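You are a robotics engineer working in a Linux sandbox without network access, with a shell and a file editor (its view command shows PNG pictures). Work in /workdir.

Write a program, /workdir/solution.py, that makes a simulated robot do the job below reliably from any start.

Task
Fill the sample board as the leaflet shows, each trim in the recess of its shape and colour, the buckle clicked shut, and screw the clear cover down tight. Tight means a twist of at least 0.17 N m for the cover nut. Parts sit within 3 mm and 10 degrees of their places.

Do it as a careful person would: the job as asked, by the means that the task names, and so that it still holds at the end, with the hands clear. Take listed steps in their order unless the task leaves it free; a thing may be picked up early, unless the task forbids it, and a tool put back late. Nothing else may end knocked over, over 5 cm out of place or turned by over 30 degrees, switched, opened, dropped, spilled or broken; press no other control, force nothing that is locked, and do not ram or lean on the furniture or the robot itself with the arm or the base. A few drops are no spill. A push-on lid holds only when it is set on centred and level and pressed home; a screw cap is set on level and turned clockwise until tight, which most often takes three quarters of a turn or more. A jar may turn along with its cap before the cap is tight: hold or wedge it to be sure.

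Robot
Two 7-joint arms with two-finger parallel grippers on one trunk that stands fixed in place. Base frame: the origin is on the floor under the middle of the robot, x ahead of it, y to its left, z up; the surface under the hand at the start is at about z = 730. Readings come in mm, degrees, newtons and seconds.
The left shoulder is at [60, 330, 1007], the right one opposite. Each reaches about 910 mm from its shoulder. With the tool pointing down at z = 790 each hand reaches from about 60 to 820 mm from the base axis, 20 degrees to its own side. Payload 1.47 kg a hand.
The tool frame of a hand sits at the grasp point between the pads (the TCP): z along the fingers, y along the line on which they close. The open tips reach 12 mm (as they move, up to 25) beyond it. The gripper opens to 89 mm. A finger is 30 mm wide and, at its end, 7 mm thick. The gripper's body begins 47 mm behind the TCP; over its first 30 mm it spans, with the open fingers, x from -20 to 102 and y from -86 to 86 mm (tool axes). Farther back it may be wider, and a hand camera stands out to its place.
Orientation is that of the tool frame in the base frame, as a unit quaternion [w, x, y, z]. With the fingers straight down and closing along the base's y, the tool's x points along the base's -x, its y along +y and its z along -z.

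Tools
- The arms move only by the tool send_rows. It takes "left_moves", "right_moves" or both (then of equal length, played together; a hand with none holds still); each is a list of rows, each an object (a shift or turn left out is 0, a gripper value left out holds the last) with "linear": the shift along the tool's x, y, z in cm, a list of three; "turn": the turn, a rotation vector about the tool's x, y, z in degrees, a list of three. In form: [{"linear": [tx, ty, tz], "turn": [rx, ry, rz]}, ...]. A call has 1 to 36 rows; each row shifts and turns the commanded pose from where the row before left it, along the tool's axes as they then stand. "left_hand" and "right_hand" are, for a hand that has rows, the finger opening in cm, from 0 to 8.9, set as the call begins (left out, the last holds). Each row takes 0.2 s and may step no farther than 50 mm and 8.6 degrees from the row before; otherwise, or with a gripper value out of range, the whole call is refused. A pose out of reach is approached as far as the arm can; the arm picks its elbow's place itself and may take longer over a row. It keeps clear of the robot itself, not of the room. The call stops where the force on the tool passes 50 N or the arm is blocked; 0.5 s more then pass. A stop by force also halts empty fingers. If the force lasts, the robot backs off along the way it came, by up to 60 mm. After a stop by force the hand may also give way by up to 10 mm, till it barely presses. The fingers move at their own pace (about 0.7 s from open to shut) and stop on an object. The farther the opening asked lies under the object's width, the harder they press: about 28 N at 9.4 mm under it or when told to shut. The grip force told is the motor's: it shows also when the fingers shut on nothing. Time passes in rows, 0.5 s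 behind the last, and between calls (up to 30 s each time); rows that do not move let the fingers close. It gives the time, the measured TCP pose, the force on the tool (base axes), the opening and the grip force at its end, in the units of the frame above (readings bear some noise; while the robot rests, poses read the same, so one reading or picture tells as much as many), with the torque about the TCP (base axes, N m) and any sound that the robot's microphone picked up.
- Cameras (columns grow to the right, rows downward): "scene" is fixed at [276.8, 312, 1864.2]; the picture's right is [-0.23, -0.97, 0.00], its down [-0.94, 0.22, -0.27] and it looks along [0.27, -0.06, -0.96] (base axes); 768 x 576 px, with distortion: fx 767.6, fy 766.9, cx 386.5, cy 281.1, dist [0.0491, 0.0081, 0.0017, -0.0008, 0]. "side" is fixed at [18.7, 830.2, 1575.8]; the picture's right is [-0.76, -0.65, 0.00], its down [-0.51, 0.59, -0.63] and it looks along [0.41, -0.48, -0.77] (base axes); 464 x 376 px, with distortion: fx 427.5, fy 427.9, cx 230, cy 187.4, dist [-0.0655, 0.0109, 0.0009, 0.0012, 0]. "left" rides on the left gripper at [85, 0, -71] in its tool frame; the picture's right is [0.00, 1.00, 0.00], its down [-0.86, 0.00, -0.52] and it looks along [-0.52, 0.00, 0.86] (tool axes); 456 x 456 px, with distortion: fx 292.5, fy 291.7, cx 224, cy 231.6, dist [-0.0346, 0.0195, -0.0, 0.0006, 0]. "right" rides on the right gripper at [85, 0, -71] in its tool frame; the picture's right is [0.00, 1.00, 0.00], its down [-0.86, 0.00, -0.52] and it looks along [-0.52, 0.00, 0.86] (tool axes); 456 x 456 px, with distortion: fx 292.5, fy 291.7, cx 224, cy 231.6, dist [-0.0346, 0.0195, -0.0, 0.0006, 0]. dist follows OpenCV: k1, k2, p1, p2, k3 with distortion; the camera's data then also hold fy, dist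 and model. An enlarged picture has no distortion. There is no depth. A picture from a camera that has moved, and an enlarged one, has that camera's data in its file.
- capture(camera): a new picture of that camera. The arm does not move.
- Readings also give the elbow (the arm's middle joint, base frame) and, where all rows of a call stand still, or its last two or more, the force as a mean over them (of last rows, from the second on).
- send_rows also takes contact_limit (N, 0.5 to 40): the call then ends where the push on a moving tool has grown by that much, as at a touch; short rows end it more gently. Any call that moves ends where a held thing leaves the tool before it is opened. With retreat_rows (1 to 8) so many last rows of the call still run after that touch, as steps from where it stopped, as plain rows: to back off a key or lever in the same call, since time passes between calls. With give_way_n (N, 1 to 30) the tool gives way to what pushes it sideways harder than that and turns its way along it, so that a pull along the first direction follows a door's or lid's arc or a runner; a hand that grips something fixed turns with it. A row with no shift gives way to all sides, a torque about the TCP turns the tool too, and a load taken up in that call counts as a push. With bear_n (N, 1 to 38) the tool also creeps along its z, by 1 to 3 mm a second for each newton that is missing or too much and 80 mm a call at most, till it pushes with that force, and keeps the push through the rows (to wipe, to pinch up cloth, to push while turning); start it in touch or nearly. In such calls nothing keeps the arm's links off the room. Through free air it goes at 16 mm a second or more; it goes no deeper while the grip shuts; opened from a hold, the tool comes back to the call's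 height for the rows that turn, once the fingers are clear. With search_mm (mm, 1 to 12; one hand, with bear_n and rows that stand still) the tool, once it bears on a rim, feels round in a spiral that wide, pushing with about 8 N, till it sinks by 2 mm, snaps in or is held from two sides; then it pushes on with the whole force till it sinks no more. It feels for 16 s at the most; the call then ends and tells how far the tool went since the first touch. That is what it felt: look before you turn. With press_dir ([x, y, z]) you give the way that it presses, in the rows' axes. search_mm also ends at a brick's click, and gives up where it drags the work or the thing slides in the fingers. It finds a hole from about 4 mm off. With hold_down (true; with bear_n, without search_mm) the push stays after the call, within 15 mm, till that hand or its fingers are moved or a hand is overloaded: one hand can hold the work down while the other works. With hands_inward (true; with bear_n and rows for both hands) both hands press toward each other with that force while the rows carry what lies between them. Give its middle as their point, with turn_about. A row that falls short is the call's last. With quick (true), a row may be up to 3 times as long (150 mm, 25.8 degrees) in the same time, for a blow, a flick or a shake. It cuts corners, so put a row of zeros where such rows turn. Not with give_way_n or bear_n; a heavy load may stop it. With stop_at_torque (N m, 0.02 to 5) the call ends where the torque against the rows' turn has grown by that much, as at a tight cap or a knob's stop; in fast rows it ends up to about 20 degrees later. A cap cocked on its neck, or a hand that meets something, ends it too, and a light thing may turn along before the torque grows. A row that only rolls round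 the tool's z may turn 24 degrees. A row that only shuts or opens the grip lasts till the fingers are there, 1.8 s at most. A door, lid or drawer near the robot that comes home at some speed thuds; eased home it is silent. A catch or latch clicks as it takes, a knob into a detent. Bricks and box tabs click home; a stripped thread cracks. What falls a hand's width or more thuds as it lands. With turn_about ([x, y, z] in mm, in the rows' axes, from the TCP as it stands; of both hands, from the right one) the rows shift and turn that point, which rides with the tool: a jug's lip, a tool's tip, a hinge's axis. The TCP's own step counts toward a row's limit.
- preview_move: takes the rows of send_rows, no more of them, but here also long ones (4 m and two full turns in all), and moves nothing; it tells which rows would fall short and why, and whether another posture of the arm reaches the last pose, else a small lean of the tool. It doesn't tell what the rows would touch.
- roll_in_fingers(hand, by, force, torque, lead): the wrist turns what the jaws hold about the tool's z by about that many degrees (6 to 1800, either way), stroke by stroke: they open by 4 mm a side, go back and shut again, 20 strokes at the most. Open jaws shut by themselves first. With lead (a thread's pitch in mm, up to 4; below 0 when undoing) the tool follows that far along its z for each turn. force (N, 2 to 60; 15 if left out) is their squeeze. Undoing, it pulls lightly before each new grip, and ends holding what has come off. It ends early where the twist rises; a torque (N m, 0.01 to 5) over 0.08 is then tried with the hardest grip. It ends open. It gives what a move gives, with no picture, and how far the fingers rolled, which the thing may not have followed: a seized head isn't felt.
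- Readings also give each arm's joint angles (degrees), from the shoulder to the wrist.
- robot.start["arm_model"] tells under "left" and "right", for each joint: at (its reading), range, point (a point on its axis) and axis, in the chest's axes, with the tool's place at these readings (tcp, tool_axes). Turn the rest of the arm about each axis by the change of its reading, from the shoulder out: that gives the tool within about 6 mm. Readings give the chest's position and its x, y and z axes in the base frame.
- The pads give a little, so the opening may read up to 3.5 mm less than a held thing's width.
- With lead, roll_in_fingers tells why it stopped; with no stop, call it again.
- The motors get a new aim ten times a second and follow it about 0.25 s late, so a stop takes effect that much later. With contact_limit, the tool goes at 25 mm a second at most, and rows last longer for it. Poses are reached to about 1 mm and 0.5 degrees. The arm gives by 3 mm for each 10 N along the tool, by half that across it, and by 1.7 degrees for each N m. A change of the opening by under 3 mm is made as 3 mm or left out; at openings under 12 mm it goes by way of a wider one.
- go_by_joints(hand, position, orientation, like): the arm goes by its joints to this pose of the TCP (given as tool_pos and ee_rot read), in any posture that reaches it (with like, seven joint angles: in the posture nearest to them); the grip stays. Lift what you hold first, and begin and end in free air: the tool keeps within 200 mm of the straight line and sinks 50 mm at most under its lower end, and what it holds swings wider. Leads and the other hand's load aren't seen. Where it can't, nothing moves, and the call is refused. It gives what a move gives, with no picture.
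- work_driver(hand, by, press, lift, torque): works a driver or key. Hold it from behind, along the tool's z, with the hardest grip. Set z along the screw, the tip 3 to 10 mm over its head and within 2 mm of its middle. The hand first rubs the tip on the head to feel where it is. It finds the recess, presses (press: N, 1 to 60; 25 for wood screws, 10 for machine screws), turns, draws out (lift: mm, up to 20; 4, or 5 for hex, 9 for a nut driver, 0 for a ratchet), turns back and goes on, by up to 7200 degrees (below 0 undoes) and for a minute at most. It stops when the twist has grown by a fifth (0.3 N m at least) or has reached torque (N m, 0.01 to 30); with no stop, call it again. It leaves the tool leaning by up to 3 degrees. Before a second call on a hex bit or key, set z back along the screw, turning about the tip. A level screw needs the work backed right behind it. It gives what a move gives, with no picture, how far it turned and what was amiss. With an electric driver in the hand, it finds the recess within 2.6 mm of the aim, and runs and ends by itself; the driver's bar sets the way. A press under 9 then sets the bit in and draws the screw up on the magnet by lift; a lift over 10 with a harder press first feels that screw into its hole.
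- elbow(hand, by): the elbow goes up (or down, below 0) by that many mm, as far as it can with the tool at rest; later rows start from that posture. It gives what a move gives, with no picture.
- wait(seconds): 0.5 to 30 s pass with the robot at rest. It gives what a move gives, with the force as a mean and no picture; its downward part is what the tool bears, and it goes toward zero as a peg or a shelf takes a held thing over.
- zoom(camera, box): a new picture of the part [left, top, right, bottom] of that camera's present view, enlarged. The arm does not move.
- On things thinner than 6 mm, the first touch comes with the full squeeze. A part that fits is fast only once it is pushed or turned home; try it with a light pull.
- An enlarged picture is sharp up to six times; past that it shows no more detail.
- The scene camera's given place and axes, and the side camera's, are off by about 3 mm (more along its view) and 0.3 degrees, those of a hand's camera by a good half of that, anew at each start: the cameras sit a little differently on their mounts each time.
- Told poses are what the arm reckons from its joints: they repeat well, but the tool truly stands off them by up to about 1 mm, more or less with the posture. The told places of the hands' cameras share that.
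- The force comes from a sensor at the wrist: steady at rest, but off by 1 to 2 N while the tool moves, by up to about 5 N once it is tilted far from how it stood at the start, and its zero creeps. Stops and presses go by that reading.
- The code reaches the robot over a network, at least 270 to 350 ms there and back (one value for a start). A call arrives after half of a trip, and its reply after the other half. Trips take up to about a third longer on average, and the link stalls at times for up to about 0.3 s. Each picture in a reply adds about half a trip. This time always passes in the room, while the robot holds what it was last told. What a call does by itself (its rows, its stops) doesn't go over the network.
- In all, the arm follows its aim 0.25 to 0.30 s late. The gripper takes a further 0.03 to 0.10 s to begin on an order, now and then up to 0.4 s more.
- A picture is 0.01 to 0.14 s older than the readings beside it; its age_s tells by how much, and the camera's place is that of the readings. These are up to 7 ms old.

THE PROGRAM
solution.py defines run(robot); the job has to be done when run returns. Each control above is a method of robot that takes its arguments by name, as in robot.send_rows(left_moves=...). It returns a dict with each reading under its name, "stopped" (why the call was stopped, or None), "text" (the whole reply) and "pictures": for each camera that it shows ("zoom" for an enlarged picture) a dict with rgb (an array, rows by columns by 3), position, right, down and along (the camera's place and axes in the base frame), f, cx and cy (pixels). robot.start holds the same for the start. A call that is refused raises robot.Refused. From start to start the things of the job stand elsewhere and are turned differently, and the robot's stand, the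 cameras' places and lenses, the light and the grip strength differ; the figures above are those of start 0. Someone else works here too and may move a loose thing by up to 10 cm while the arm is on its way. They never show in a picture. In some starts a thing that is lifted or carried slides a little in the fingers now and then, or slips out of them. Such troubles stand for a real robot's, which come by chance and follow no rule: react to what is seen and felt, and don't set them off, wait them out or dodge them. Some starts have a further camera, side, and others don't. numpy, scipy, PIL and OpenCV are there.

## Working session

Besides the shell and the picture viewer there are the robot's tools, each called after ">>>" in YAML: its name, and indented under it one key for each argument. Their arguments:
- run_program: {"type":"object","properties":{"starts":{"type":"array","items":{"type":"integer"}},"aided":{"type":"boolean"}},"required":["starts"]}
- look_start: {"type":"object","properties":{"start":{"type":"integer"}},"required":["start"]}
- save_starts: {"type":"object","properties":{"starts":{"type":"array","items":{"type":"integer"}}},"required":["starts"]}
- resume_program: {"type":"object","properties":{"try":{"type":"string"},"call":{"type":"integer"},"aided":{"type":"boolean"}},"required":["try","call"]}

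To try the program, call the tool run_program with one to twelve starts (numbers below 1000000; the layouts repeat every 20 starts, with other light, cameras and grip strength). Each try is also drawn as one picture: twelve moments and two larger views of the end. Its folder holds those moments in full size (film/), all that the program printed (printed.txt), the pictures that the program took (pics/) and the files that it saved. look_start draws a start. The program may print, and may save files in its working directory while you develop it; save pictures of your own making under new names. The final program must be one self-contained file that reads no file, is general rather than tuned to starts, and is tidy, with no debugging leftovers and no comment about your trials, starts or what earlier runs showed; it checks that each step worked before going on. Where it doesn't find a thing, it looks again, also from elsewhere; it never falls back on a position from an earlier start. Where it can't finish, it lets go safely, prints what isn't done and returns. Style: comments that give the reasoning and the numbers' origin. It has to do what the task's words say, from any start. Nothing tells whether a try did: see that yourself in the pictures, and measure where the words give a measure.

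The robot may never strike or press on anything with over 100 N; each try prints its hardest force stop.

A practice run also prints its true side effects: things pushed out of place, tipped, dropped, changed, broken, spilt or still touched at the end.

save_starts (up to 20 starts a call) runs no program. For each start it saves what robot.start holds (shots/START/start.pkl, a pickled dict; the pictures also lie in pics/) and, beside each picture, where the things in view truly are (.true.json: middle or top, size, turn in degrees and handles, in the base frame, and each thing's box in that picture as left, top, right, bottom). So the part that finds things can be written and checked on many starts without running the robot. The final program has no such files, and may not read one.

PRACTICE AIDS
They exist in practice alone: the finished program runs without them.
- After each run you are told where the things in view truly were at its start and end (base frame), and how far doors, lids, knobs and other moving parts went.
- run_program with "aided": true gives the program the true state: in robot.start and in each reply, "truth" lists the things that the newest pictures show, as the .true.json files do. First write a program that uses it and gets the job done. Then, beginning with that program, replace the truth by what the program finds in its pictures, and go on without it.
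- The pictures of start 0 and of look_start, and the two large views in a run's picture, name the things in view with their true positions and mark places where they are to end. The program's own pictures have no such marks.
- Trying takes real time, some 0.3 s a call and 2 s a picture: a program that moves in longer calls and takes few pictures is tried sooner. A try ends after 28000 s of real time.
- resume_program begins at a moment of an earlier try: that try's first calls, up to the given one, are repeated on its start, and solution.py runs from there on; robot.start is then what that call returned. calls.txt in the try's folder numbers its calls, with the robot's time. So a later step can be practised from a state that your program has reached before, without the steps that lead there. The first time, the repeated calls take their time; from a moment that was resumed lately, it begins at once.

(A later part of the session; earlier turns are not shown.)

```bash
cd /workdir && cp dev/solution_050.py solution.py && cp -r src dev/src_050 && cat src/f_handler.py
```

```text
# ---------------------------------------------------------------- handling

class Handler:
    """Looks for things, takes them up and puts them down.

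    A moving wrist's force reads up to 2 N off, so a touch is taken for one from 3 N on.
    """

    def __init__(self, robot):
        self.arms = [Arm(robot, side) for side in ("left", "right")]
        self.cameras = [Camera(robot, name) for name in ("scene", "side")
                        if name in robot.start["pictures"]]
        self.bench = Bench()
        self.ready = self.gap_widened = False

    @property
    def fitter(self):
        """The arm nearer to the board."""
        return self.arms[0]

    # ---- moving about

    def stand_back(self, but=None):
        for arm in self.arms:
            if arm is not but and apart(arm.aim, arm.rest) > 10:
                try:
                    self.pass_over(arm, arm.rest)
                finally:
                    if arm.pose[2, 3] > 200:    # going by joints needs free air
                        arm.unfold(arm.rest)

    def travel(self, arm, goal, gap=None):
        """Go to a pose while the other arm rests.  A wound-up arm goes by way of its own rest."""
        unwind = arm.wound_up() and not arm.hold and apart(arm.aim, goal) > 150
        self.stand_back(but=None if unwind else arm)
        if apart(arm.aim, arm.rest) < 10:
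            with suppress(arm.robot.Refused):
                arm.set_out(goal)
        self.pass_over(arm, goal, gap, low=bool(arm.hold) and arm.hold.thing in self.bench.parts)
        arm.raise_elbow()

    def pass_over(self, arm, goal, gap=None, low=False):
        """Go to a pose over all that is in the way."""
        passage = Passage(self.bench, arm, gap or arm.gap)
        route = passage.low_route(goal) if low else passage.high_route(goal)
        if gap is not None and route[0][2, 3] > arm.aim[2, 3] + 8:
            arm.move(route.pop(0))      # the fingers must not move while they are down among things
        # What slips at speed is flung, and a round thing then rolls far.
        pace = 40 if arm.hold is None else 12 if arm.hold.thing.shape.round else 23
        if not arm.move(*route, goal, pace=pace, gap=gap) or norm((goal - arm.pose)[:3, 3]) > 6:
            arm.feel_hold()
            raise Setback(f"the {arm.side} hand did not get where it should")

    def hover(self, arm, tool):
        """A pose 45 mm back along the fingers, or higher where things stand in the way."""
        pose, heights = tool @ shift(z=-45), widen(self.bench.heights(), 10)
        room = self.bench.headroom(heights, apply(pose, hand_points(round(arm.gap))))
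        return shift(z=max(8 - room, 0)) @ pose

    def squarely(self, pose, yaws):
        """The hand straight down at a pose, at the one of two yaws that is easiest on the wrist."""
        return min((pose @ turn(z=yaw) @ DOWN for yaw in yaws),
                   key=lambda tool: abs(self.fitter.linkage.polar(tool)[3] - 180))

    # ---- looking

    def get_ready(self):
        """Find how the cameras sit on their mounts, and which arm has the board at hand."""
        bench, scene = self.bench, self.cameras[0]
        for arm in self.arms:
            plain = arm.calibrate() > 0.85
            arm.unfold(arm.folded)
            if not plain:
                arm.calibrate()     # now against another background
        self.survey()
        self.arms.sort(key=lambda arm: norm(bench.board[:2, 3] - arm.linkage.shoulder))
        # The board, measured by the hand, shows how far the scene camera's told pose is off.
        view = scene.look(bench.board[:3, 3], 200)
        guesses = (shift(*aside) @ bench.board for aside in box((0, -6, 6), (0, -6, 6), (0,)))
        as_told = best_of(refine([view], BOARD, pose, (9, 9, 4, 0, 0, 3), 4.0) for pose in guesses)
        self.fitter.true_up(self.measure_board(), bench.board)
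        if as_told.support > 0.5:
            scene.error = scene.error @ inv(view.pose) @ bench.board @ inv(as_told.pose) @ view.pose
        for thing in bench.known():
            thing.forget()
        self.ready = True

    def overviews(self):
        """Pictures of the table: from the fixed cameras, then from each hand as it sweeps round."""
        for camera in self.cameras:
            yield camera.overview(3)
        for arm in self.arms:
            inward = -np.sign(arm.linkage.shoulder[1])
            for heading, distance in ((-20, 400), (15, 330), (50, 400), (35, 580), (5, 560)):
                station = arm.linkage.from_polar(inward * heading, distance, 230, 180)
                self.travel(arm, station, WIDE_OPEN)
                yield arm.look()

    def survey(self, wanted=None):
        """See what has moved, and go on looking until the board and a wanted thing are found.

        After two vain looks for it, and after every three more, it may be hidden from the fixed
        cameras: all pictures are then taken before any guess is followed.
        """
        bench, guess = self.bench, None
        thorough = wanted and len(wanted.not_at) % 3 == 2
        self.stand_back()
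        for count, view in enumerate(self.overviews()):
            if count == 0:
                bench.recheck(view)
            bench.survey(view)
            if not bench.is_laid_out():
                continue
            found = wanted is None or wanted.pose is not None
            if not found and guess is None and wanted is not bench.cover:
                guess = bench.guess_place(view, wanted)
            if not thorough and (found or guess is not None):
                break
        if not bench.is_laid_out():
            raise Setback("the board or the rack is nowhere to be seen")
        if not found:
            wanted.pose = guess
            if guess is None:
                wanted.not_at.clear()
                raise Setback(f"the {wanted.name} is nowhere to be seen")

    def two_views(self, arm, tool, point, radius, gap=None, leaving=False):
        """Pictures of a place from two rolls of the wrist, 70 degrees apart, which give depth."""
        aside = tool @ turn(z=70 if arm.linkage.polar(tool)[3] > 180 else -70)
        views = []
        for pose in (tool, aside) if leaving else (aside, tool):
            self.travel(arm, self.hover(arm, pose), gap)
            views.append(arm.look(point, radius))
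        return views

    def wide_views(self, pose, height):
        """Pictures of a large thing from two opposite sides, in which the camera's tilt cancels."""
        arm, views = self.fitter, []
        for roll in (270, 90) if arm.wrist > 180 else (90, 270):
            self.travel(arm, arm.over(pose, height, roll), WIDE_OPEN)
            views.append(arm.look())
        return views

    def measure_board(self):
        """Measure the whole board with the fitter's camera; gives the pictures."""
        board = shift(z=-self.bench.board[2, 3]) @ self.bench.board
        views = self.wide_views(board, 190)
        fits = [refine_around([view], BOARD, board, 12, (9, 9, 1, 0, 0, 3), 3.0) for view in views]
        if min(fit.support for fit in fits) < 0.55:
            raise Setback("the board is not where it was")
        self.bench.move_board(between(fits[0].pose, fits[1].pose, 0.5))
        return views

    def locate(self, arm, thing, views):
        """Find a thing's exact pose near where it should lie; in doubt, look from behind too."""
        def search(views):
            views = [view.without(others) for view in views]
            for view in views:
                view.slabs = [(hull(solid), solid[:, 2].max()) for solid in bench.slabs()]
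            return find_nearby(views, shape, thing.colour, thing.pose)

        bench, shape = self.bench, thing.shape
        others = [solid for other in bench.known(thing) for solid in other.solids
                  if other.top > thing.middle[2] and other in bench.parts]
        fit = search(views)
        behind = arm.over(thing.pose, 30, np.clip((arm.wrist + 180) % 360, 20, 340))
        if fit.support < 0.62 and arm.reaches(behind):
            views = views + self.two_views(arm, behind, thing.middle, shape.radius + 35, 70)
            fit = best_of([fit, search(views)])
        # The picture on a recess's floor may pass for a thing, but only for one sunk in the board.
        lowest = BOARD_TOP - RECESS_DEPTH if bench.over_board(fit.pose[:3, 3], shape.radius) else 0
        if fit.support < 0.52 or apply(fit.pose, shape.points)[:, 2].min() < lowest - 3:
            thing.lose()
        thing.pose = fit.pose
        bench.guess_clutter([thing.points])
        if shape is TOGGLE and not overturned(thing):
            thing.pose = cross_hole(views, thing.pose)

    # ---- taking and putting down

    def seize(self, arm, thing, grasp):
        """Come down round a thing, see that it is still there, and shut the jaws."""
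        shape = KNOB if thing.shape is COVER else thing.shape
        height = np.ptp(apply(thing.pose, shape.points)[:, 2])
        self.travel(arm, shift(z=height + 8) @ grasp.tool, grasp.gap)
        arm.move(grasp.tool, pace=4, contact_limit=4)
        if arm.pose[2, 3] > grasp.tool[2, 3] + 2.5:
            raise Setback(f"the fingers met something beside the {thing.name}")
        view = arm.look(apply(thing.pose, shape.middle), shape.radius + 6)
        freedom = (3, 3, 0.2, 0, 0, 0 if shape.round else 3)
        fit = refine_around([view], shape, thing.pose, 2, freedom, 1.0)
        if fit.support < 0.35:      # between the fingers it lies in deep shade
            thing.lose()
        arm.grip(0)
        arm.hold = Hold(thing, squared(shape, inv(arm.pose) @ fit.pose), grasp.width)

    def take(self, arm, thing, grasp):
        self.seize(arm, thing, grasp)
        thing.placed = thing.done = False
        thing.not_at.clear()
        arm.rise(15, pace=5)
        arm.feel_hold()

    def put_aside(self, arm, goal):
        thing = arm.hold.thing
        self.travel(arm, shift(z=15) @ arm.bringing(goal))
        arm.lower(goal)
        arm.release()
        arm.rise(30)
        # It settles into its nearest rest; it is measured again before it is taken.
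        rest = 90 * round(tilt_of(goal) / 90) if thing.shape.round else 0
        yaw = bearing(goal[:3, 2]) if rest else yaw_of(goal)
        thing.pose = thing.shape.resting(*thing.middle[:2], 0, yaw, rest)

    def fetch(self, thing, seat):
        """Get a thing into the fitter's hand, held so that it can go to a place on the board.

        Gives that place, turned half round if this suits the wrist better and looks the same.
        """
        bench, planner = self.bench, Planner(self.bench, *self.arms)
        measured, seen_closely = None, False
        for _ in range(20):
            arm, part, grasp, goal = planner.next_carry(thing, bench.board @ seat, seen_closely)
            part.failed.append(grasp.tool)      # stays on the list if a setback comes between
            if measured != (arm, part):         # a hand grasps only what its own camera measured
                radius = part.shape.radius + 20
                views = self.two_views(arm, grasp.tool, part.middle, radius, grasp.gap)
                self.locate(arm, part, views)
                part.failed.pop()
                measured, seen_closely = (arm, part), seen_closely or part is thing
                continue
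            if goal is None:
                part.failed.clear()
                part.lose("is where no hand can get at it")
            self.take(arm, part, grasp)
            part.failed.clear()
            if bench.over_board(goal[:3, 3]):
                return inv(bench.board) @ goal
            self.put_aside(arm, goal)
            measured = None
        raise Setback(f"the {thing.name} could not be got ready")

    def empty_hands(self):
        """Put down what a hand holds: the cover where it came from, a part on the bare table."""
        for arm in self.arms:
            if arm.hold is None:
                continue
            thing = arm.hold.thing
            if arm.gap > 1.5:       # otherwise the jaws have shut on nothing
                pose, spots = thing.pose, list(filter(arm.has_handy, self.bench.free_spots(thing)))
                if spots and thing.shape is not COVER:
                    pose = shift(*spots[0] - thing.middle[:2], -thing.floor) @ pose
                with suppress(Setback):
                    self.pass_over(arm, shift(z=20) @ arm.bringing(pose))
                    arm.rise(-25, pace=2, contact_limit=3)
                arm.grip(arm.gap + RELEASE)
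            thing.pose, arm.hold = arm.carried(), None
            thing.forget()

    def widen_gap(self, thing):
        """Push the board 25 mm from the rack, with shut fingers beside a thing between the two."""
        arm, board = self.fitter, self.bench.board
        y = apply(inv(board), thing.middle)[1]
        y = -np.sign(y) * max(thing.shape.radius + 25 - abs(y), 0)
        beside = board @ shift(BOARD_HALF[0] + 10, y, BOARD_TOP - 5 + tip_reach(0))
        tool = self.squarely(beside, (90, -90))
        self.travel(arm, shift(z=20) @ tool, 0)
        self.gap_widened = True     # once only: the board has to stay within 50 mm of its place
        if arm.move(tool, pace=3, contact_limit=3):
            arm.move(shift(*-27 * board[:3, 0]) @ tool, pace=3, contact_limit=12)
            arm.move(shift(*3 * board[:3, 0]) @ arm.aim)
```

```bash
cd /workdir && cat src/e_bench.py
```

```text
# ---------------------------------------------------------------- the bench

class Thing:
    """A loose thing: what it looks like, where it lies and where on the board it belongs."""

    def __init__(self, name, shape, colour, seat):
        self.name, self.shape, self.colour, self.seat = name, shape, colour, seat
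        self.pose = self.last_seen = None
        self.placed = False     # it is on its seat and goes along with the board
        self.done = False       # and is clicked shut or screwed tight, if it has to be
        self.not_at = []        # where a close look did not find it
        self.failed = []        # the tool's poses in grasps that came to nothing
        self.setbacks = 0

    def lose(self, why="is not where it was"):
        """Give up the place where it was thought to be."""
        self.not_at.append(self.middle)
        self.forget()
        raise Setback(f"the {self.name} {why}")

    def forget(self):
        self.last_seen, self.pose, self.placed, self.done = self.pose, None, False, False

    @property
    def middle(self):
        return apply(self.pose, self.shape.middle)

    @property
    def solids(self):
        return self.shape.at(self.pose)

    @property
    def points(self):
        return apply(self.pose, self.shape.points)

    @property
    def floor(self):
        return self.points[:, 2].min()

    @property
    def top(self):
        return self.points[:, 2].max()

    def has_failed(self, tool):
        """Whether a grasp much like this one has come to nothing."""
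        return any(apart(tool, other) < 15 and norm(rotation_of(inv(tool) @ other)) < 20
                   for other in self.failed)

    def overlaps(self, other):
        return depth_inside(hull(other.points), self.points).max() > 0


class Bench:
    """What lies where on the table."""

    def __init__(self):
        self.chart = Chart(np.array([550, 100]), (430, 830))    # all that the arms can reach
        self.trims = [Thing(*trim) for trim in trims()]
        self.socket = next(trim for trim in self.trims if trim.shape is SOCKET)
        self.plug = Thing("buckle plug", PLUG, "black", self.socket.seat @ PLUG_HOME)
        self.cover = Thing("cover", COVER, "black", shift(z=POST_TOP))
        self.nuts = [Thing(name, NUT, "yellow", shift(*stud, POST_TOP + COVER_THICK))
                     for name, stud in zip(("far cover nut", "near cover nut"), STUDS)]
        self.parts = self.trims + [self.plug] + self.nuts
        self.board = self.rack = self.cover_came_from = None
        self.bare = self.chart.blank() > 0      # cells that show the table or a known thing
        self.floors = self.chart.blank()        # how high a part would rest on each cell
        self.clutter = self.chart.blank()       # how high unknown things may stand there

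    def recheck(self, view):
        """Forget all that a picture does not show in its old place."""
        def stays(shape, pose):
            return refine([view], shape, pose, (0.3, 0.3, 0, 0, 0, 0.3), 1.0).support > 0.6

        self.bare[:] = False
        if self.board is not None and not stays(BOARD, self.board):
            self.board = None
        for thing in self.known():
            if not thing.placed and not stays(thing.shape, thing.pose):
                thing.forget()

    def is_laid_out(self):
        return self.board is not None and self.rack is not None

    def known(self, without=None):
        return [thing for thing in self.parts + [self.cover]
                if thing.pose is not None and thing is not without]

    def move_board(self, pose):
        self.board = pose
        for thing in self.parts + [self.cover]:
            if thing.placed:
                thing.pose = pose @ thing.seat

    def board_edges(self, view, shape, pose):
        """The edges of the board and of the trims that it holds."""
        found = [visible_edges(view, shape, pose)]
        for trim, rim in zip(self.trims, RIMS):
            if trim.placed:
                points, normals = proud_edges(view, trim.shape, pose @ trim.seat)
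                found.append((apply(trim.seat, points[::3]), normals[::3]))
            else:
                found.append(recess_edges(view, shape, pose, [rim]))
        return joined(found)

    def track_board(self, views, carried=()):
        """The board lies loose, so it is measured anew next to each piece of work.

        The trims in it have play, so its recesses have the last word.
        """
        views = [view.without(carried, 0.3) for view in views]
        freedom = (3, 3, 0.3, 0, 0, 1)
        fit = refine_around(views, BOARD, self.board, 6, freedom, 2.0, self.board_edges)
        if fit.support < 0.4:
            raise Setback("the board is not where it was")
        self.move_board(fit.pose)
        solids = [solid for part in self.known(self.cover) for solid in part.solids]
        views = [view.without(solids, 0.3) for view in views]
        fit = refine(views, BOARD, fit.pose, (0.7, 0.7, 0.3, 0, 0, 0.3), 1.0, edges=recess_edges)
        self.move_board(fit.pose)

    def over_board(self, point, inset=0):
        return (abs(apply(inv(self.board), point)[:2]) < BOARD_HALF - inset).all()

    def slabs(self):
        """The board's and the rack's slab, and the rack's rails."""
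        return BOARD.at(self.board)[:1] + RACK.at(self.rack)

    def in_gap(self, thing):
        """Whether a thing lies between the board and the rack, where the fingers have no room."""
        distances = [-depth_inside(hull(slab), thing.middle) for slab in self.slabs()[:2]]
        return min(distances) > -3 and sum(distances) < 40

    def covered(self):
        """Whether any of the cover lies over the board."""
        cover = self.cover.pose
        return cover is not None and any(map(self.over_board, apply(cover, PANE)))

    def floor_under(self, middle, radius):
        """The height on which a patch of that size would rest."""
        return np.percentile(self.chart.read(self.floors, arc(0.7 * radius, centre=middle)), 85)

    def survey(self, view):
        """Look in a picture for all that has no place yet."""
        chart = self.chart
        paints, _ = chart.paints(view, CHART_HEIGHT)
        if not self.bare.any():
            if (board := find_board(view, chart, paints)) is not None:
                self.move_board(board)
            if (rack := find_rack(view, chart, paints)) is not None:
                self.rack = rack
        if not self.is_laid_out():
            return
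        if self.cover.pose is None:
            self.cover.pose = find_cover(view, chart, paints, self.over_board)
        flats = self.slabs() + ([] if self.cover.pose is None else self.cover.solids)
        self.floors = chart.relief(flats)
        table = cv2.drawContours(chart.blank(), large_areas(paints["table"]), -1, 1, cv2.FILLED)
        self.bare |= table * paints["table"] + widen(chart.draw(flats), 12) > 0
        self.find_parts(view, paints)
        self.guess_clutter(view.on_plane(view.project(part.points), CHART_HEIGHT)
                           for part in self.known(self.cover))

    def on_table(self):
        """The bare table with its holes of up to 60 mm, which leaves out the leaflet's pictures."""
        return distance_to(distance_to(self.bare) > 30) > 30

    def explained(self, colours):
        """All that is known to show some colours: the parts and the pictures in their recesses."""
        rims = [rim for rim, trim in zip(RIMS, self.trims) if trim.colour in colours]
        parts = [part for part in self.known(self.cover) if part.colour in colours]
        return [apply(self.board, rim) for rim in rims] + [part.points for part in parts]

    def recognise(self, view, part, mask):
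        """A part's pose among the patches of its colour, or None.  A toggle may stand on it."""
        taken, likely, half_width = self.explained([part.colour]), [], part.shape.width / 2
        toggles = [other.points for other in self.known() if other.shape is TOGGLE]
        view = view.without(taken + toggles)
        taken += [arc(7, centre=place[:2]) for place in part.not_at]
        for middle, radius in patches(self.chart, mask):
            if radius > 0.6 * half_width:
                play, floor = abs(radius - half_width) + 6, self.floor_under(middle, radius)
                likely += match_outline(view, part.shape, part.colour, middle, play, floor, taken)
        fit = best_of(confirm([view], part.shape, rough, (5, 5, 0, 0, 0, 10))
                      for rough in likeliest(likely))
        # Weak likenesses count only until two of them have proved false.
        return fit.pose if fit.support > (0.45 if len(part.not_at) < 2 else 0.6) else None

    def find_parts(self, view, paints):
        """Toggles first, which may stand on the others, then from large to small."""
        missing, on_table = [part for part in self.parts if part.pose is None], self.on_table()
        missing.sort(key=lambda part: (part.shape is not TOGGLE, -part.shape.radius))
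        for part in missing:
            part.pose = self.recognise(view, part, paints[part.colour] & on_table)
        for part, under in itertools.product(missing, self.known(self.cover)):
            if (part.shape is TOGGLE and part.pose is not None and under.shape is not TOGGLE
                    and part.overlaps(under)):
                part.pose = along_sight(view, part.pose, part.middle, under.top - part.floor)

    def guess_place(self, view, part):
        """Where a part that was not recognised is worth a close look, or None.

        It may stand on edge; and in its own recess it looks much like the picture printed there.
        """
        knob = [] if self.cover.pose is None else KNOB.at(self.cover.pose)
        paints, _ = self.chart.paints(view.without(self.explained(PAINTS) + knob, 3), CHART_HEIGHT)
        poses = [part.shape.resting(*middle, self.floor_under(middle, radius), 0)
                 for middle, radius in patches(self.chart, paints[part.colour] & self.on_table())
                 if radius > 0.4 * part.shape.radius]
        if part in self.trims:
            poses.append(self.board @ part.seat)
        poses = [pose for pose in poses
                 if all(apart(pose, shift(*place)) > 5 for place in part.not_at)]
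        nearest_to = self.rack if part.last_seen is None else part.last_seen
        return min(poses, key=lambda pose: apart(pose, nearest_to), default=None)

    def guess_clutter(self, known_outlines):
        """Take whatever else hides the table for a thing that is the taller the wider it is.

        The leaflet rises by less than 2.5 mm for each mm behind its foot, to under 290 mm.
        """
        self.bare |= widen(self.chart.draw(known_outlines), 5) > 0
        behind_the_edge = np.cumsum(widen(self.bare, -10), axis=1) > 0
        other = widen(widen(~self.bare & behind_the_edge, -4), 4)
        self.clutter = other * np.minimum(30 + 2.5 * distance_to(other == 0), 290)

    def heights(self, without=None):
        """How high things stand over each cell of the chart."""
        solids = [solid for thing in self.known(without) for solid in thing.solids]
        if self.cover in self.known(without):
            solids += KNOB.at(self.cover.pose)
        for shape, pose in ((BOARD, self.board), (RACK, self.rack)):
            solids += [] if pose is None else shape.at(pose)
        return np.maximum(self.chart.relief(solids), self.clutter)

    def headroom(self, heights, points):
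        """How far some points stay above the heights; negative where they would touch."""
        return (points[:, 2] - self.chart.read(heights, points)).min()

    def free_spots(self, thing):
        """Other places on the bare table with room for the fingers, near and roomy ones first."""
        room = distance_to(~self.bare | (self.heights(thing) > 0))[::25, ::25].ravel()
        spots = self.chart.places[::25, ::25].reshape(-1, 2)
        ways = norm(spots - thing.middle[:2], axis=1)
        order = np.argsort(ways - 10 * np.minimum(room, 60))
        return [spots[k] for k in order if room[k] > 35 and ways[k] > 30]


# ---------------------------------------------------------------- planning

# The tool's pose, what the jaws span and how wide they open for it.  A "square" grasp is fit
# for seating a thing, a "swing" for standing it up, and a "rough" one only for moving it.
Grasp = namedtuple("Grasp", "tool width gap kind")
Carry = namedtuple("Carry", "arm thing grasp goal")     # goal: the pose in which it is put down

SWING = 75      # near enough to a quarter turn for a toggle or nut to rock upright by itself
ROUGH_COST = 3  # the cheapest grasp is tried first; a plain square one costs 0


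def overturned(thing):
    return thing.shape.round and tilt_of(thing.pose) > 45


def astride(thing, heading, free, lean=0.0, slide=0.0):
    """The tool astride a thing, leaving so much of its foot free, and what the jaws span."""
    tool = level(*apply(thing.pose, thing.shape.handle)[:2], 0, heading) @ DOWN
    sides = apply(inv(tool), thing.points)[:, 1]
    width = round(np.ptp(sides), 1)
    tips = tip_reach(width)
    # A leaning pad holds by its lower corner, whose middle moves out by 0.38 mm a degree.
    tool = tool @ turn(y=-lean) @ shift(-0.38 * lean - slide, sides.min() + width / 2, -tips)
    corners = apply(tool, box((-14, 14), (0,), (tips,)))
    return shift(z=thing.floor + free - corners[:, 2].min()) @ tool, width


def square_grasps(thing):
    """Upright and across an axis, as (cost, tool, width, kind)."""
    shape = thing.shape
    angles = range(0, 360, 15 if shape.round else 180 if shape is PLUG else 90)
    for angle, slide in itertools.product(angles if tilt_of(thing.pose) < 8 else (), (0, 7, -7)):
        tool, width = astride(thing, yaw_of(thing.pose) + angle, shape.free, 0, slide)
        yield abs(slide) / 5 + (angle % 180 > 0 and not shape.round), tool, width, "square"


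def swing_grasps(thing):
    """The foot must stand 7 mm out beside the fingers, to touch down first after the swing."""
    if overturned(thing):
        on_its_head = tilt_of(thing.pose) >= 135
        for heading in range(0, 360, 15) if on_its_head else [bearing(-thing.pose[:3, 2])]:
            foot = apply(inv(astride(thing, heading, 1.5, 5)[0]), thing.points)[:, 0].min()
            yield -10, *astride(thing, heading, 1.5, 5, -FINGER_HALF - 7 - foot), "swing"


def rough_grasps(thing, walls):
    """From any side, also along walls; the more askew the jaws close, the less they are liked."""
    wobbles = [(0, 0, 0), (4, 0, 0), (-4, 0, 0), (0, 0, 4), (0, 0, -4)]
    across = np.transpose([turn(*wobble)[1, :3] for wobble in wobbles])
    first = bearing(thing.pose[:3, 2]) if tilt_of(thing.pose) > 30 else yaw_of(thing.pose)
    along_walls = np.add.outer(walls, (0, 90, 180, 270)).ravel()
    free = max(thing.shape.free - 6, 1.5)
    for heading in np.r_[first + np.arange(0, 360, 15), along_walls]:
        widths = np.ptp(apply(turn(z=-heading), thing.points) @ across, axis=0)
        askew = (1 - widths.min() / widths[0]) / np.radians(4)
        for lean, slide in itertools.product((0, 15, -15, 30, -30), (0, 6, -6, 11, -11)):
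            cost = ROUGH_COST + 15 * askew + abs(lean) / 5 + abs(slide) / 4
            yield cost, *astride(thing, heading, free, lean, slide), "rough"


def width_lost(thing, tool, width):
    """How much less the jaws would span, were the fingers 2.3 mm and 3.8 mm shorter and narrower.

    Their pads end 1.4 mm before their tips, and the rest allows for errors.
    """
    x, y, z = apply(inv(tool) @ thing.pose, thing.shape.skin).T
    depth = np.minimum(tip_reach(width) - z, FINGER_HALF + 1 - abs(x))
    if depth.max() <= 2.3:
        return width, width
    spans = [np.ptp(y[depth > least]) if depth.max() > least else 0 for least in (-1, 2.3, 3.8)]
    return spans[0] - spans[1], spans[0] - spans[2]


def squared(shape, held):
    """A thing's pose in the tool's frame once the jaws have shut.

    They centre it, and align it if it is under 18 degrees askew.
    """
    axis = held[:3, 2 if shape.round else np.argmax(abs(held[1, :3]))]
    wanted = axis * ((1, 0, 1) if shape.round else (0, 1, 0))
    if norm(wanted) > 0.95:
        middle, swing = apply(held, shape.handle), np.degrees(np.cross(axis, wanted))
        held = shift(*middle) @ turn(*swing) @ shift(*-middle) @ held
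    sides = apply(held, shape.points)[:, 1]
    return shift(y=-(sides.min() + sides.max()) / 2) @ held


def stance_for(thing, grasp, held):
    """How a thing is set down at the origin: as nearly upright as the hand can bring it."""
    pose = turn(z=-yaw_of(grasp.tool)) @ grasp.tool @ turn(y=SWING * (grasp.kind == "swing")) @ held
    if not overturned(thing):
        # The last 15 degrees it settles by itself; the hand leans by 35 at most.
        axis = np.cross(pose[:3, 2], (0, 0, 1))
        pose = turn(*axis / (norm(axis) + 1e-9) * np.clip(tilt_of(pose) - 15, 0, 35)) @ pose
    x, y, _ = apply(pose, thing.shape.middle)
    return shift(-x, -y, -apply(pose, thing.shape.points)[:, 2].min()) @ pose


class Planner:
    """Chooses the next carry.  One arm, the fitter, works on the board; the other only fetches."""

    def __init__(self, bench, fitter, helper):
        self.bench, self.fitter, self.arms = bench, fitter, (fitter, helper)

    def next_carry(self, thing, goal, seen_closely):
        """The carry that takes a thing to its goal, or else one that prepares for it.

        First what lies on it or astray on the board is moved; if it cannot go directly, it is
        put down where it can be taken better; and failing that, its neighbours make room.
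        """
        def distance(other):
            return norm(other.middle - thing.middle)

        bench = self.bench
        loose = [other for other in bench.known(thing) if other in bench.parts and not other.placed]
        loose.sort(key=distance)
        in_the_way = [other for other in loose if bench.over_board(other.middle)
                      or (other.overlaps(thing) and other.top > thing.top)]
        # Seated trims come last, and only those within a finger's width; a shut buckle stays.
        seated = [trim for trim in bench.trims if trim.placed and trim is not bench.socket
                  and distance(trim) < trim.shape.width / 2 + thing.shape.radius + FINGER_HALF]
        neighbours = [other for other in loose if distance(other) < 80]
        neighbours += sorted(seated, key=lambda trim: distance(trim) - trim.top)
        direct = self.direct(thing, goal) if len(thing.failed) < 3 else ()
        plans = itertools.chain(*map(self.aside, in_the_way), direct, self.aside(thing),
                                *map(self.aside, neighbours if seen_closely else ()))
        return next(plans, None) or self.mere_look(thing)

    def with_room(self, thing, ways):
        """The grasps that still hold once they are raised clear of all else, the plainest first."""
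        heights, ways, found = self.bench.heights(thing), list(ways), []
        # In tighter places the jaws open less and keep a smaller margin, at a cost.
        for tightness, margin, play in ((0, 7, 12), (1, 4, 10), (3, 2, 6)):
            widened = widen(heights, margin)
            for cost, tool, width, kind in ways:
                gaps = width + play, width + (2 * margin - 4)
                hand = np.vstack([hand_points(round(gap)) for gap in gaps])
                rise = max(0.3 - self.bench.headroom(widened, apply(tool, hand)), 0)
                if rise > thing.top - thing.floor or thing.has_failed(tool):
                    continue
                tool = shift(z=rise) @ tool
                surely_lost, maybe_lost = width_lost(thing, tool, width)
                if maybe_lost >= 1.5:
                    cost, kind = max(cost, ROUGH_COST), "rough"
                if surely_lost < 2.5:
                    found.append((cost + tightness + rise + min(maybe_lost, 8),
                                  Grasp(tool, width, width + play, kind)))
        return [grasp for _, grasp in sorted(found, key=lambda entry: entry[0])]

    def can_let_go(self, arm, tool, grasp, heights):
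        """Finger tips may come down on the board; the trim then falls the last 3 mm."""
        hand = apply(tool, hand_points(grasp.width + RELEASE))
        return self.bench.headroom(heights, hand) > -3.5 and arm.reaches(tool)

    def direct(self, thing, goal):
        """Carries to the goal itself.  A round thing looks the same when turned half round."""
        heights = widen(self.bench.heights(thing), 2)
        for grasp in self.with_room(thing, square_grasps(thing)):
            if grasp.kind == "square" and self.fitter.reaches(grasp.tool):
                held = squared(thing.shape, inv(grasp.tool) @ thing.pose)
                for end in [goal, goal @ turn(z=180)] if thing.shape.round else [goal]:
                    if self.can_let_go(self.fitter, end @ inv(held), grasp, heights):
                        yield Carry(self.fitter, thing, grasp, end)

    def aside(self, thing):
        """Carries to a free spot from which the fitter can take the thing as it likes."""
        bench = self.bench
        heights = widen(bench.heights(thing), 8)
        spots = list(filter(self.fitter.has_handy, bench.free_spots(thing)))
        ways = itertools.chain(swing_grasps(thing), square_grasps(thing),
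                               rough_grasps(thing, [yaw_of(bench.board), yaw_of(bench.rack)]))
        # After a grasp that came to nothing, the other arm has the first turn.
        arms = self.arms[::-1] if len(thing.failed) % 2 else self.arms
        for grasp, arm in itertools.product(self.with_room(thing, ways), arms):
            if not arm.reaches(grasp.tool):
                continue
            held = squared(thing.shape, inv(grasp.tool) @ thing.pose)
            stance = stance_for(thing, grasp, held)
            for spot, roll in itertools.product(list(filter(arm.has_handy, spots))[:40],
                                                (135, 225, 90, 270, 180)):
                end = level(*spot, 0, bearing(spot - arm.linkage.shoulder) + roll) @ stance
                if self.can_let_go(arm, end @ inv(held), grasp, heights):
                    yield Carry(arm, thing, grasp, end)

    def mere_look(self, thing):
        """A stand-in for a carry, without a goal: it only brings a hand's camera over the thing."""
        for lean, arm in itertools.product((0, 20, -20), self.arms):
            tool = arm.over(thing.pose, 30) @ turn(y=lean)
            if arm.reaches(tool):
                return Carry(arm, thing, Grasp(tool, 0, 60, None), None)
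        return thing.lose("is out of reach")


def cheapest_lanes(costs):
    """A lane for each station, from the middle one back to it, changing by three at the most.

    The costs come by station and lane.  Lanes lie half as far apart as stations.
    """
    lanes = np.arange(costs.shape[1])
    middle, changes = len(lanes) // 2, abs(lanes[:, None] - lanes)
    lengths = np.where(changes <= 3, np.hypot(1, changes / 2), np.inf)
    totals, ways = np.where(lanes == middle, 0, np.inf), lanes[:, None]
    for before, after in zip(costs, costs[1:]):
        onward = totals + lengths * np.maximum(before, after[:, None])
        totals, ways = onward.min(1), np.c_[ways[onward.argmin(1)], lanes]
    return ways[middle]


class Passage:
    """Finds a hand's way across the bench, keeping 12 mm beside all that it does not pass over."""

    def __init__(self, bench, arm, gap):
        self.bench, self.arm = bench, arm
        self.ground = bench.heights(arm.hold and arm.hold.thing)
        self.heights = widen(self.ground, 12)
        self.load = [apply(arm.hold.pose, arm.hold.thing.shape.points)] if arm.hold else []
        self.outline = np.vstack([hand_points(round(arm.gap)), hand_points(round(gap)), *self.load])

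    def headroom(self, tool):
        return self.bench.headroom(self.heights, apply(tool, self.outline))

    def profile(self, route):
        """For each pose, the tool's least height on the stretches before and behind it."""
        def least_height(first, last):
            poses = (between(first, last, share) for share in np.linspace(0, 1, 5))
            return max(pose[2, 3] - self.headroom(pose) for pose in poses)

        heights = list(map(least_height, route, route[1:]))
        return np.maximum(heights[:1] + heights, heights + heights[-1:])

    def high_route(self, goal):
        """The direct way, raised where it has under 12 mm to spare, with the dips bridged."""
        route = self.arm.route(goal, 70)
        needs = self.profile(route) + 12
        arch = np.minimum(np.maximum.accumulate(needs), np.maximum.accumulate(needs[::-1])[::-1])
        return [shift(z=max(z - pose[2, 3], 0)) @ pose for pose, z in zip(route, arch)]

    def low_route(self, goal, spare=8.0):
        """The way on which a part would fall least: close over the ground, round rack and posts.

        From a height or off an edge it would turn over or roll, perhaps off the table.
        """
        def risk(tool, aside):
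            spot, load = tool[:2, 3], apply(tool, *self.load)
            # A detour stays in easy reach and 80 mm from the table's edge.
            if aside and not (arm.has_handy(spot) and chart.read(inland, spot) > 80):
                return np.inf
            foot = load[:, 2].min() - self.headroom(tool) + spare
            return (foot - chart.read(self.ground, load).min()) ** 2

        arm, chart, inland = self.arm, self.bench.chart, distance_to(~self.bench.on_table())
        lanes = {aside: arm.route(goal, 22, aside) for aside in range(-132, 133, 11)}
        risks = np.transpose([[risk(tool, aside) for tool in lanes[aside]] for aside in lanes])
        route = [poses[lane] for poses, lane in zip(zip(*lanes.values()), cheapest_lanes(risks))]
        needs = self.profile(route) + spare
        needs[[0, -1]] = np.maximum(needs[[0, -1]], (arm.aim[2, 3], goal[2, 3]))
        # The arm lags and rounds off corners, so it climbs and sinks on ramps of 30 degrees.
        stations = np.arange(len(route))
        ramps = (needs - 12 * abs(stations[:, None] - stations)).max(1)
        return [shift(z=z - pose[2, 3]) @ pose for pose, z in zip(route, ramps)]
```

```bash
cd /workdir && sed -n 1,30p src/a_geometry.py; sed -n 135,292p src/a_geometry.py; cat src/b_vision.py
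```

```text
"""Fill the sample board, click the buckle shut and screw the cover down.

The scene camera tells roughly where things lie.  Every grasp and every fit is then measured
with the camera of the hand that does it, by laying a model of the part over the edges in an
enlarged picture.  Each step checks its own result; after a setback the hands are emptied, the
table is surveyed anew and the step is taken up from what is found.

The file builds up from geometry, the things' shapes and picture fitting, through the arms and
the map of the bench, to the job's steps at the end.

Lengths are in mm and angles in degrees.  A pose is a 4 x 4 matrix in the base frame's axes,
with z counted from the table top.  Sizes of things and of the fingers are measured in rectified
close-ups; the limits of rows, grips and forces come from the robot's description.
"""
import itertools
from collections import namedtuple
from contextlib import suppress
from copy import copy
from functools import cache, cached_property

import cv2
import numpy as np
from numpy.linalg import inv, norm
from scipy.spatial import ConvexHull
from scipy.spatial.transform import Rotation


class Setback(Exception):
    """A step did not work; it may be tried again."""

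    """How far points lie inside a convex polygon as hull() gives it; negative outside."""
    sides = np.roll(polygon, -1, 0) - polygon
    long_enough = norm(sides, axis=1) > 1e-3
    sides, corners = sides[long_enough], polygon[long_enough]
    inward = np.c_[-sides[:, 1], sides[:, 0]] / norm(sides, axis=1)[:, None]
    return (points[..., :2] @ inward.T - (corners * inward).sum(1)).min(-1)


# ---------------------------------------------------------------- the things

class Shape:
    """A thing's form, standing on z = 0 and turned as it goes on the board.

    solids  corner points of the convex pieces that it is made of
    marks   closed lines that show as edges, on its underside (z = 0) or on upward faces
    free    how much of its foot the finger tips leave free
    handle  how far from its middle, along x, the fingers take it
    """

    def __init__(self, solids, marks=(), free=0.0, handle=0.0, is_round=False):
        self.solids, self.marks, self.free, self.round = list(solids), list(marks), free, is_round
        self.rests = (0, 90, 180) if is_round else (0,)     # upright, lying, on its head
        self.points = np.vstack(self.solids)
        self.length, self.width, _ = np.ptp(self.points, axis=0)
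        self.height = self.points[:, 2].max()
        self.middle = np.array([0, 0, self.height / 2])
        self.handle = self.middle + (handle, 0, 0)
        self.radius = norm(self.points - self.middle, axis=1).max()

    def at(self, pose):
        return [apply(pose, solid) for solid in self.solids]

    def resting(self, x, y, floor, yaw, rest=0):
        """Its pose when it rests on a floor with its middle over x, y."""
        pose = turn(z=yaw) @ turn(y=rest) @ shift(*-self.middle)
        return shift(x, y, floor - apply(pose, self.points)[:, 2].min()) @ pose

    @cached_property
    def skin(self):
        """Points spread over its surface."""
        corners = np.vstack([solid[ConvexHull(solid).simplices] for solid in self.solids])
        points = np.linspace(corners, np.roll(corners, 1, 1), 13)[:-1].reshape(-1, 3)
        return points[np.unique(np.rint(points * (1, 1, 1.5)), axis=0, return_index=True)[1]]


def rope_lock():
    """A superelliptic body with two cord holes, and a thinner plunger that stands out."""
    circle = arc(1, step=6)
    oval = np.sign(circle) * abs(circle) ** (2 / 2.7)
    body, rim = oval * (21.05, 14.5) + (0, 4.3), oval * (20.7, 14.15) + (0, 4.3)
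    tab, tab_rim = rounded(-18, 18, -18.5, 0, 9, 0), rounded(-17.7, 17.7, -18.2, 0, 8.7, 0)
    solids = [np.vstack([prism(body, 0.35, 10.75), prism(rim, 0, 11.1)]),
              np.vstack([prism(tab, 2.7, 8.5), prism(tab_rim, 2.4, 8.8)])]
    holes = [at_height(arc(3.95, centre=(u, 0.6)), 10.8) for u in (-9.65, 9.65)]
    return Shape(solids, holes + [at_height((body + rim) / 2, 11)], free=4.5)


def strap_ring(strap):
    """A half circle on 10 mm of straight side, with a wall of 4.5 mm."""
    u, v = strap / 2 + 4.5, strap / 4 + 7.25
    hole = rounded(4.5 - u, u - 4.5, 4.5 - v, v - 4.5, 0.3, u - 4.5)
    outline = rounded(-u, u, -v, v, 2.5, u)
    return Shape([prism(outline, 0, 6)], [at_height(hole, 6), at_height(outline, 6)], free=2.0)


def ladder_buckle(strap):
    """A plate 8 mm wider than its strap, with two slots by its square end."""
    u, v = strap / 2 + 4, 0.275 * strap + 11
    slots = [at_height(rounded(4 - u, u - 4, low - v, high - v, 1.5), 8)
             for low, high in ((4.4, 8.6), (12.6, 17.3))]
    outline = rounded(-u, u, -v, v, 3, 9)
    return Shape([prism(outline, 0, 8)], slots + [at_height(outline, 8)], free=3.2)


def mirrored(half):
    """A closed line from its half on one side of the x axis."""
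    half = np.array(half, float)
    return np.vstack([half, half[::-1] * (1, -1)])


def buckle_socket():
    """Tail, waist and mouth; the mouth opens toward +x."""
    tail, mouth = [(-19.95, 11), (-10, 16), (-5.9, 16)], [(7.3, 16), (19.85, 16)]
    notch = arc(7.4, -150, -30, (0.6, 19.45))
    pieces = [tail + [notch[3]], [(-8, 12.15), (8, 12.15)], [notch[-4]] + mouth]
    slot = at_height(rounded(-16.15, -12.45, -10.1, 10.1, 0.8), 13.1)
    return Shape([prism(mirrored(piece), 0.1, 13.3) for piece in pieces], [slot], free=5.0)


def buckle_plug():
    """A slotted head with three prongs toward -x."""
    prong = np.array([(5, 9.5), (-12.3, 9.5), (-22.8, 7.7), (-22.8, 9.5), (-18.1, 12.8), (5, 12.8)])
    pieces = [prong[[0, 1, 4, 5]], prong[[1, 2, 3, 4]] + [(1, 0), (0, 0), (0, 0), (0.3, 0)]]
    solids = [prism(piece * (1, side), 0.5, 6.8) for piece in pieces for side in (1, -1)]
    solids += [prism(rounded(-18, 7, -2.5, 2.5, 2), 0.5, 6.8),
               prism(rounded(4, 22.8, -15.9, 15.9, 3), 0, 7.2)]
    slots = [at_height(rounded(u, u + 3.7, -12.5, 12.5, 1), 7.2) for u in (8.5, 15)]
    return Shape(solids, slots, free=1.5, handle=20)


LOCK, SOCKET, PLUG = rope_lock(), buckle_socket(), buckle_plug()
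SOCKET_HALF, PLUG_HALF = SOCKET.length / 2, PLUG.length / 2
PLUG_HOME = shift(15.9, 0, 3.1)     # the plug in the socket's frame when the buckle is shut
RINGS = {strap: strap_ring(strap) for strap in (38, 25, 20)}
LADDERS = {strap: ladder_buckle(strap) for strap in (38, 25, 20)}
TOGGLE = Shape([lathe((6.55, 0), (7.5, 1.5), (7.5, 17), (6.75, 18)), lathe((5.2, 17), (5.2, 22)),
                lathe((6.8, 21.85), (6.8, 24.55), (5.1, 26))], free=9.0, is_round=True)
NUT = Shape([lathe((6.8, 0), (6.8, 5)), lathe((10.75, 3.8), (10.75, 12.4), (10.4, 12.8))],
            [lathe(circle) for circle in ((3.4, 12.8), (10.4, 12.8), (3.4, 0), (6.8, 0))],
            free=4.0, is_round=True)

# The rings and ladder buckles wait on the two rails of a wooden rack.
RACK_TOP, RAIL_TOP, RAILS = 12.0, 19.0, np.array([2.0, -63.0])
RACK = Shape([prism(rounded(-115, 115, -90, 90), 0, RACK_TOP)]
             + [prism(rounded(-110, 110, y - 7, y + 7), RACK_TOP, RAIL_TOP) for y in RAILS])

# The board's own frame has its origin on the table under its middle, x along its
# rows (to the right as one reads it) and y toward the row of rope locks.
BOARD_HALF, BOARD_TOP, RECESS_DEPTH = np.array([148.0, 107.0]), 15.0, 3.0
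POST_TOP, COVER_THICK = 41.0, 3.0
STUDS = np.array([(137.0, 96.0), (-137.0, -96.0)])
POSTS = np.vstack([STUDS, STUDS * (1, -1)])
POST = lathe((6, BOARD_TOP), (6, POST_TOP - 0.5), (5.5, POST_TOP))
STUD = Shape([lathe((3, 0), (3, 12), (2, 13))], [lathe((2, 13))])      # stands on its post
THREAD_START = 8.4      # how high over the post a nut rests before it is turned
BOARD = Shape([prism(rounded(-148, 148, -107, 107), 0, BOARD_TOP)]
              + [POST + (*post, 0) for post in POSTS]
              + [STUD.points + (*stud, POST_TOP) for stud in STUDS],
              [at_height(rounded(-148, 148, -107, 107), BOARD_TOP)])

# The clear cover shows by its dark frame, the rings round its holes and its knob.
# The points spread over its pane tell what it would touch.
KNOB = Shape([lathe((12, 10), (12, 22.7), (9.7, 25))], free=7.0, is_round=True)
PANE = box(np.linspace(-146, 146, 20), np.linspace(-105, 105, 15), (0,))
COVER = Shape([np.vstack([prism(rounded(-148, 148, -107, 107, 5), 0, COVER_THICK), PANE])],
              [at_height(rounded(-144, 144, -103, 103), COVER_THICK)]
              + [lathe((ring, COVER_THICK), centre=stud) for ring in (3.9, 5.9) for stud in STUDS])

Trim = namedtuple("Trim", "name shape colour seat")     # seat: its pose in the board's frame


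def trims():
    """What goes into the recesses, in the leaflet's order."""
    floor = BOARD_TOP - RECESS_DEPTH
    for colour, x in (("blue", 100), ("green", 50), ("yellow", 0), ("red", -50), ("white", -100)):
        yield Trim(f"{colour} rope lock", LOCK, colour, shift(x, 73.45, floor))
    for strap, x in ((38, 111), (25, 62), (20, 22)):
        yield Trim(f"{strap} mm strap ring", RINGS[strap], "black", shift(x, 12, floor))
    for strap, x in ((38, -33), (25, -80), (20, -118)):
        yield Trim(f"{strap} mm ladder buckle", LADDERS[strap], "black", shift(x, 12, floor))
    yield Trim("buckle socket", SOCKET, "black", shift(42, -58, floor))
    for colour, x in (("pink", -28), ("purple", -66), ("orange", -104)):
        yield Trim(f"{colour} toggle", TOGGLE, colour, shift(x, -58, floor))


# A recess has its trim's outline with this much play all round.
RIMS = [at_height(grown(apply(trim.seat, trim.shape.points), 0.6 if trim.shape.round else 0.85),
                  BOARD_TOP) for trim in trims()]


# ---------------------------------------------------------------- pictures

class View:
    """An undistorted picture and the pose of its camera (x right, y down, z ahead)."""

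    def __init__(self, rgb, pose, focal, centre, table=None):
        self.rgb, self.pose, self.focal, self.centre = rgb, pose, focal, np.array(centre, float)
        self.table = table_tone(rgb, otherwise=table)
        self.size = np.array(rgb.shape[1::-1])
        self.blind = np.zeros(rgb.shape[:2], bool)      # where the robot hides the room
        self.slabs = []     # outline and height of what may hide low things behind it

    def project(self, points):
        seen = (np.asarray(points, float) - self.pose[:3, 3]) @ self.pose[:3, :3]
        return self.centre + self.focal * seen[..., :2] / np.maximum(seen[..., 2:], 5.0)

    def on_plane(self, pixels, z):
        """Where the rays through some pixels meet a level plane."""
        flat = (np.asarray(pixels, float) - self.centre) / self.focal
        rays = flat @ self.pose[:3, :2].T + self.pose[:3, 2]
        return self.pose[:3, 3] + rays * (z - self.pose[2, 3]) / np.minimum(rays[..., 2:], -1e-3)

    def pixel_size(self, points):
        """How many mm a pixel covers at some points."""
        return (np.asarray(points, float) - self.pose[:3, 3]) @ self.pose[:3, 2] / self.focal

    def shows(self, points):
        pixels = np.rint(self.project(points)).astype(int)
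        within = ((pixels >= 2) & (pixels < self.size - 2)).all(-1)
        pixels = np.clip(pixels, 0, self.size - 1)
        return within & ~self.blind[pixels[..., 1], pixels[..., 0]]

    def shows_past_slabs(self, points):
        shown, pixels = self.shows(points), self.project(points)
        for outline, top in self.slabs:
            beside = depth_inside(outline, self.on_plane(pixels, top)) < 0
            shown &= beside | (points[:, 2] > top - 2)
        return shown

    def without(self, solids, margin=1.5):
        """The same picture, blind to convex solids and a margin round them."""
        other = copy(self)
        other.smooth, other.blind = self.smooth, self.blind.copy()
        for solid in solids:
            pixels = grown(self.project(solid), margin / max(self.pixel_size(solid[0]), 0.02))
            fill(other.blind.view(np.uint8), pixels)
        return other

    @cached_property
    def smooth(self):
        return cv2.GaussianBlur(self.rgb.astype(np.float32), (0, 0), 0.9)


def fill(image, pixels, value=1):
    """Paint the convex hull of some points, to a sixteenth of a pixel."""
    corners = np.rint(np.clip(hull(pixels), -2e4, 2e4) * 16).astype(np.int32)
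    cv2.fillConvexPoly(image, corners, value, shift=4)


def sample(image, pixels, how=cv2.INTER_LINEAR, border=cv2.BORDER_REPLICATE):
    return cv2.remap(image, pixels.astype(np.float32), None, how, borderMode=border)


def disc(radius):
    return cv2.getStructuringElement(cv2.MORPH_ELLIPSE, (2 * int(round(radius)) + 1,) * 2)


def vertex(before, peak, after):
    """Where a parabola through three samples peaks, from the middle one."""
    return np.clip((before - after) / np.minimum(2 * (before - 2 * peak + after), -1e-9), -1, 1)


def along_loop(loop, pixels, step):
    """Evenly spread points of a closed line, and its normals there in the picture."""
    sides = np.roll(pixels, -1, 0) - pixels
    lengths = norm(sides, axis=1) + 1e-9
    ends = np.cumsum(lengths)
    stations = np.arange(step / 2, ends[-1], step)
    side = np.searchsorted(ends, stations)
    share = (1 - (ends[side] - stations) / lengths[side])[:, None]
    points = loop[side] * (1 - share) + np.roll(loop, -1, 0)[side] * share
    return points, (sides[:, ::-1] * (1, -1) / lengths[:, None])[side]


def joined(edges):
    return tuple(np.vstack(column) for column in zip(*edges))


def visible_edges(view, shape, pose, spacing=None):
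    """Points of a shape's outline and marks as a camera sees them, with their normals."""
    step = (spacing or min(shape.radius / 20, 2.5)) / max(view.pixel_size(pose[:3, 3]), 0.02)
    outlines = []
    for solid in shape.solids:
        pixels = view.project(apply(pose, solid))
        order = hull_order(pixels)
        outlines.append((solid[order], pixels[order]))
    found = []
    for loop, pixels in outlines:
        points, normals = along_loop(loop, pixels, step)
        beyond = view.project(apply(pose, points)) + normals
        outer = np.ones(len(points), bool)
        for _, other in outlines:
            outer &= depth_inside(other, beyond) < 0
        found.append((points[outer], normals[outer]))
    eye = apply(inv(pose), view.pose[:3, 3])
    found += [along_loop(mark, view.project(apply(pose, mark)), step) for mark in shape.marks
              if (eye[2] if mark[0, 2] > 0 else -eye[2]) > 0.3 * norm(eye)]
    return joined(found)


def proud_edges(view, shape, pose):
    """The edges of a trim that show when its foot is in a recess."""
    points, normals = visible_edges(view, shape, pose)
    proud = points[:, 2] > RECESS_DEPTH - 0.5
    return points[proud], normals[proud]


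def recess_edges(view, _, board, rims=RIMS):
    """What bounds the recesses' floors: the rim on the camera's side, the wall's foot opposite."""
    eye, found = apply(inv(board), view.pose[:3, 3]), []
    for rim in rims:
        points, outward = along_loop(rim, rim[:, :2], 1.5)
        points[((eye - points)[:, :2] * outward).sum(1) < 0, 2] -= RECESS_DEPTH
        ahead = points + at_height(outward[:, ::-1] * (-0.1, 0.1), 0)
        sides = view.project(apply(board, ahead)) - view.project(apply(board, points))
        found.append((points, sides[:, ::-1] * (1, -1) / (norm(sides, axis=1)[:, None] + 1e-9)))
    return joined(found)


def nearest_edges(view, pixels, normals, reach):
    """How far along each normal the likeliest edge lies (pixels), and how plain it is (0 to 1)."""
    half = int(np.ceil(1.6 * reach)) + 2
    offsets = np.arange(-half, half + 0.1, 0.5)
    lines = pixels[:, None] + offsets[:, None] * normals[:, None]
    sideways = (normals[:, ::-1] * (1, -1))[:, None]
    colours = sum(sample(view.smooth, lines + k * sideways) for k in (-1.5, 0, 1.5)) / 3
    slope = norm(colours[:, 2:] - colours[:, :-2], axis=2)
    # Contrast is taken against the brightness, so that edges in shadow count as well.
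    # Grain stays under 0.02; from 0.12 on an edge is plain and only nearness decides.
    contrast = (slope / (norm(colours[:, 1:-1], axis=2) + 25))[:, 1:-1]
    peak = (slope[:, 1:-1] >= slope[:, :-2]) & (slope[:, 1:-1] > slope[:, 2:]) & (contrast > 0.02)
    merit = peak * np.minimum(contrast, 0.12) * np.exp(-0.5 * (offsets[2:-2] / reach) ** 2)
    best, rows = merit.argmax(1), np.arange(len(pixels))
    fine = vertex(slope[rows, best], slope[rows, best + 1], slope[rows, best + 2])
    return offsets[best + 2] + fine / 2, np.minimum((peak * contrast)[rows, best] / 0.06, 1)


# The support is the share of a shape's edges that are found.  Shade and like colours hide
# some, so a right fit has 0.6 to 0.9 of them; a wrong one finds up to about half by chance.
Fit = namedtuple("Fit", "pose support")

# How far a fit may move a thing along and about x, y and z, as standard deviations.
ON_FLOOR = (10, 10, 0, 0, 0, 20)
ANY_WAY = (10, 10, 10, 15, 15, 20)


def refine(views, shape, pose, freedom=ON_FLOOR, reach=2.0, axes=np.eye(3), edges=visible_edges):
    """Move a shape until its edges lie on those in the pictures, looking ever nearer."""
    spread = np.maximum(np.r_[freedom[:3], np.radians(freedom[3:])], 1e-6)
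    moved, support = np.zeros(6), 0.0
    for near in np.geomspace(reach, 0.25, 7):
        slopes, misses, slack, plain = [], [], [], []
        middle = apply(pose, shape.middle)
        for view in views:
            points, normals = edges(view, shape, pose)
            points = apply(pose, points)
            shown = view.shows_past_slabs(points)
            if shown.sum() < 8:
                continue
            points, normals = points[shown], normals[shown]
            pixels, size = view.project(points), view.pixel_size(points)
            offsets, strengths = nearest_edges(view, pixels, normals, max(near / size.mean(), 1.2))
            outward = (normals * (pixels - view.centre)).sum(1) / view.focal
            across = np.c_[normals, -outward] @ view.pose[:3, :3].T
            slopes.append(np.c_[across @ axes, np.cross(points - middle, across) @ axes])
            misses.append(offsets * size)
            slack.append(np.maximum(0.25, 0.9 * size))
            plain.append(strengths)
        if not slopes:
            return Fit(pose, 0.0)
        slopes, misses, slack, plain = map(np.concatenate, (slopes, misses, slack, plain))
        step = np.zeros(6)
        for _ in range(4):
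            # Neighbouring points err alike: all together count as 20 readings.
            weights = 20 * plain / len(plain) / (slack / 2.5) ** 2
            astray = 2 * (misses - slopes @ step) / np.maximum(near, slack)
            weights = weights / (1 + astray ** 2)
            step = np.linalg.solve((slopes.T * weights) @ slopes + np.diag(spread ** -2.0),
                                   (slopes.T * weights) @ misses - moved / spread ** 2)
        moved += step
        pose = (shift(*(middle + axes @ step[:3])) @ turn(*np.degrees(axes @ step[3:]))
                @ shift(*-middle) @ pose)
        support = np.mean(plain / (1 + ((misses - slopes @ step) / slack) ** 4))
    return Fit(pose, support)
```

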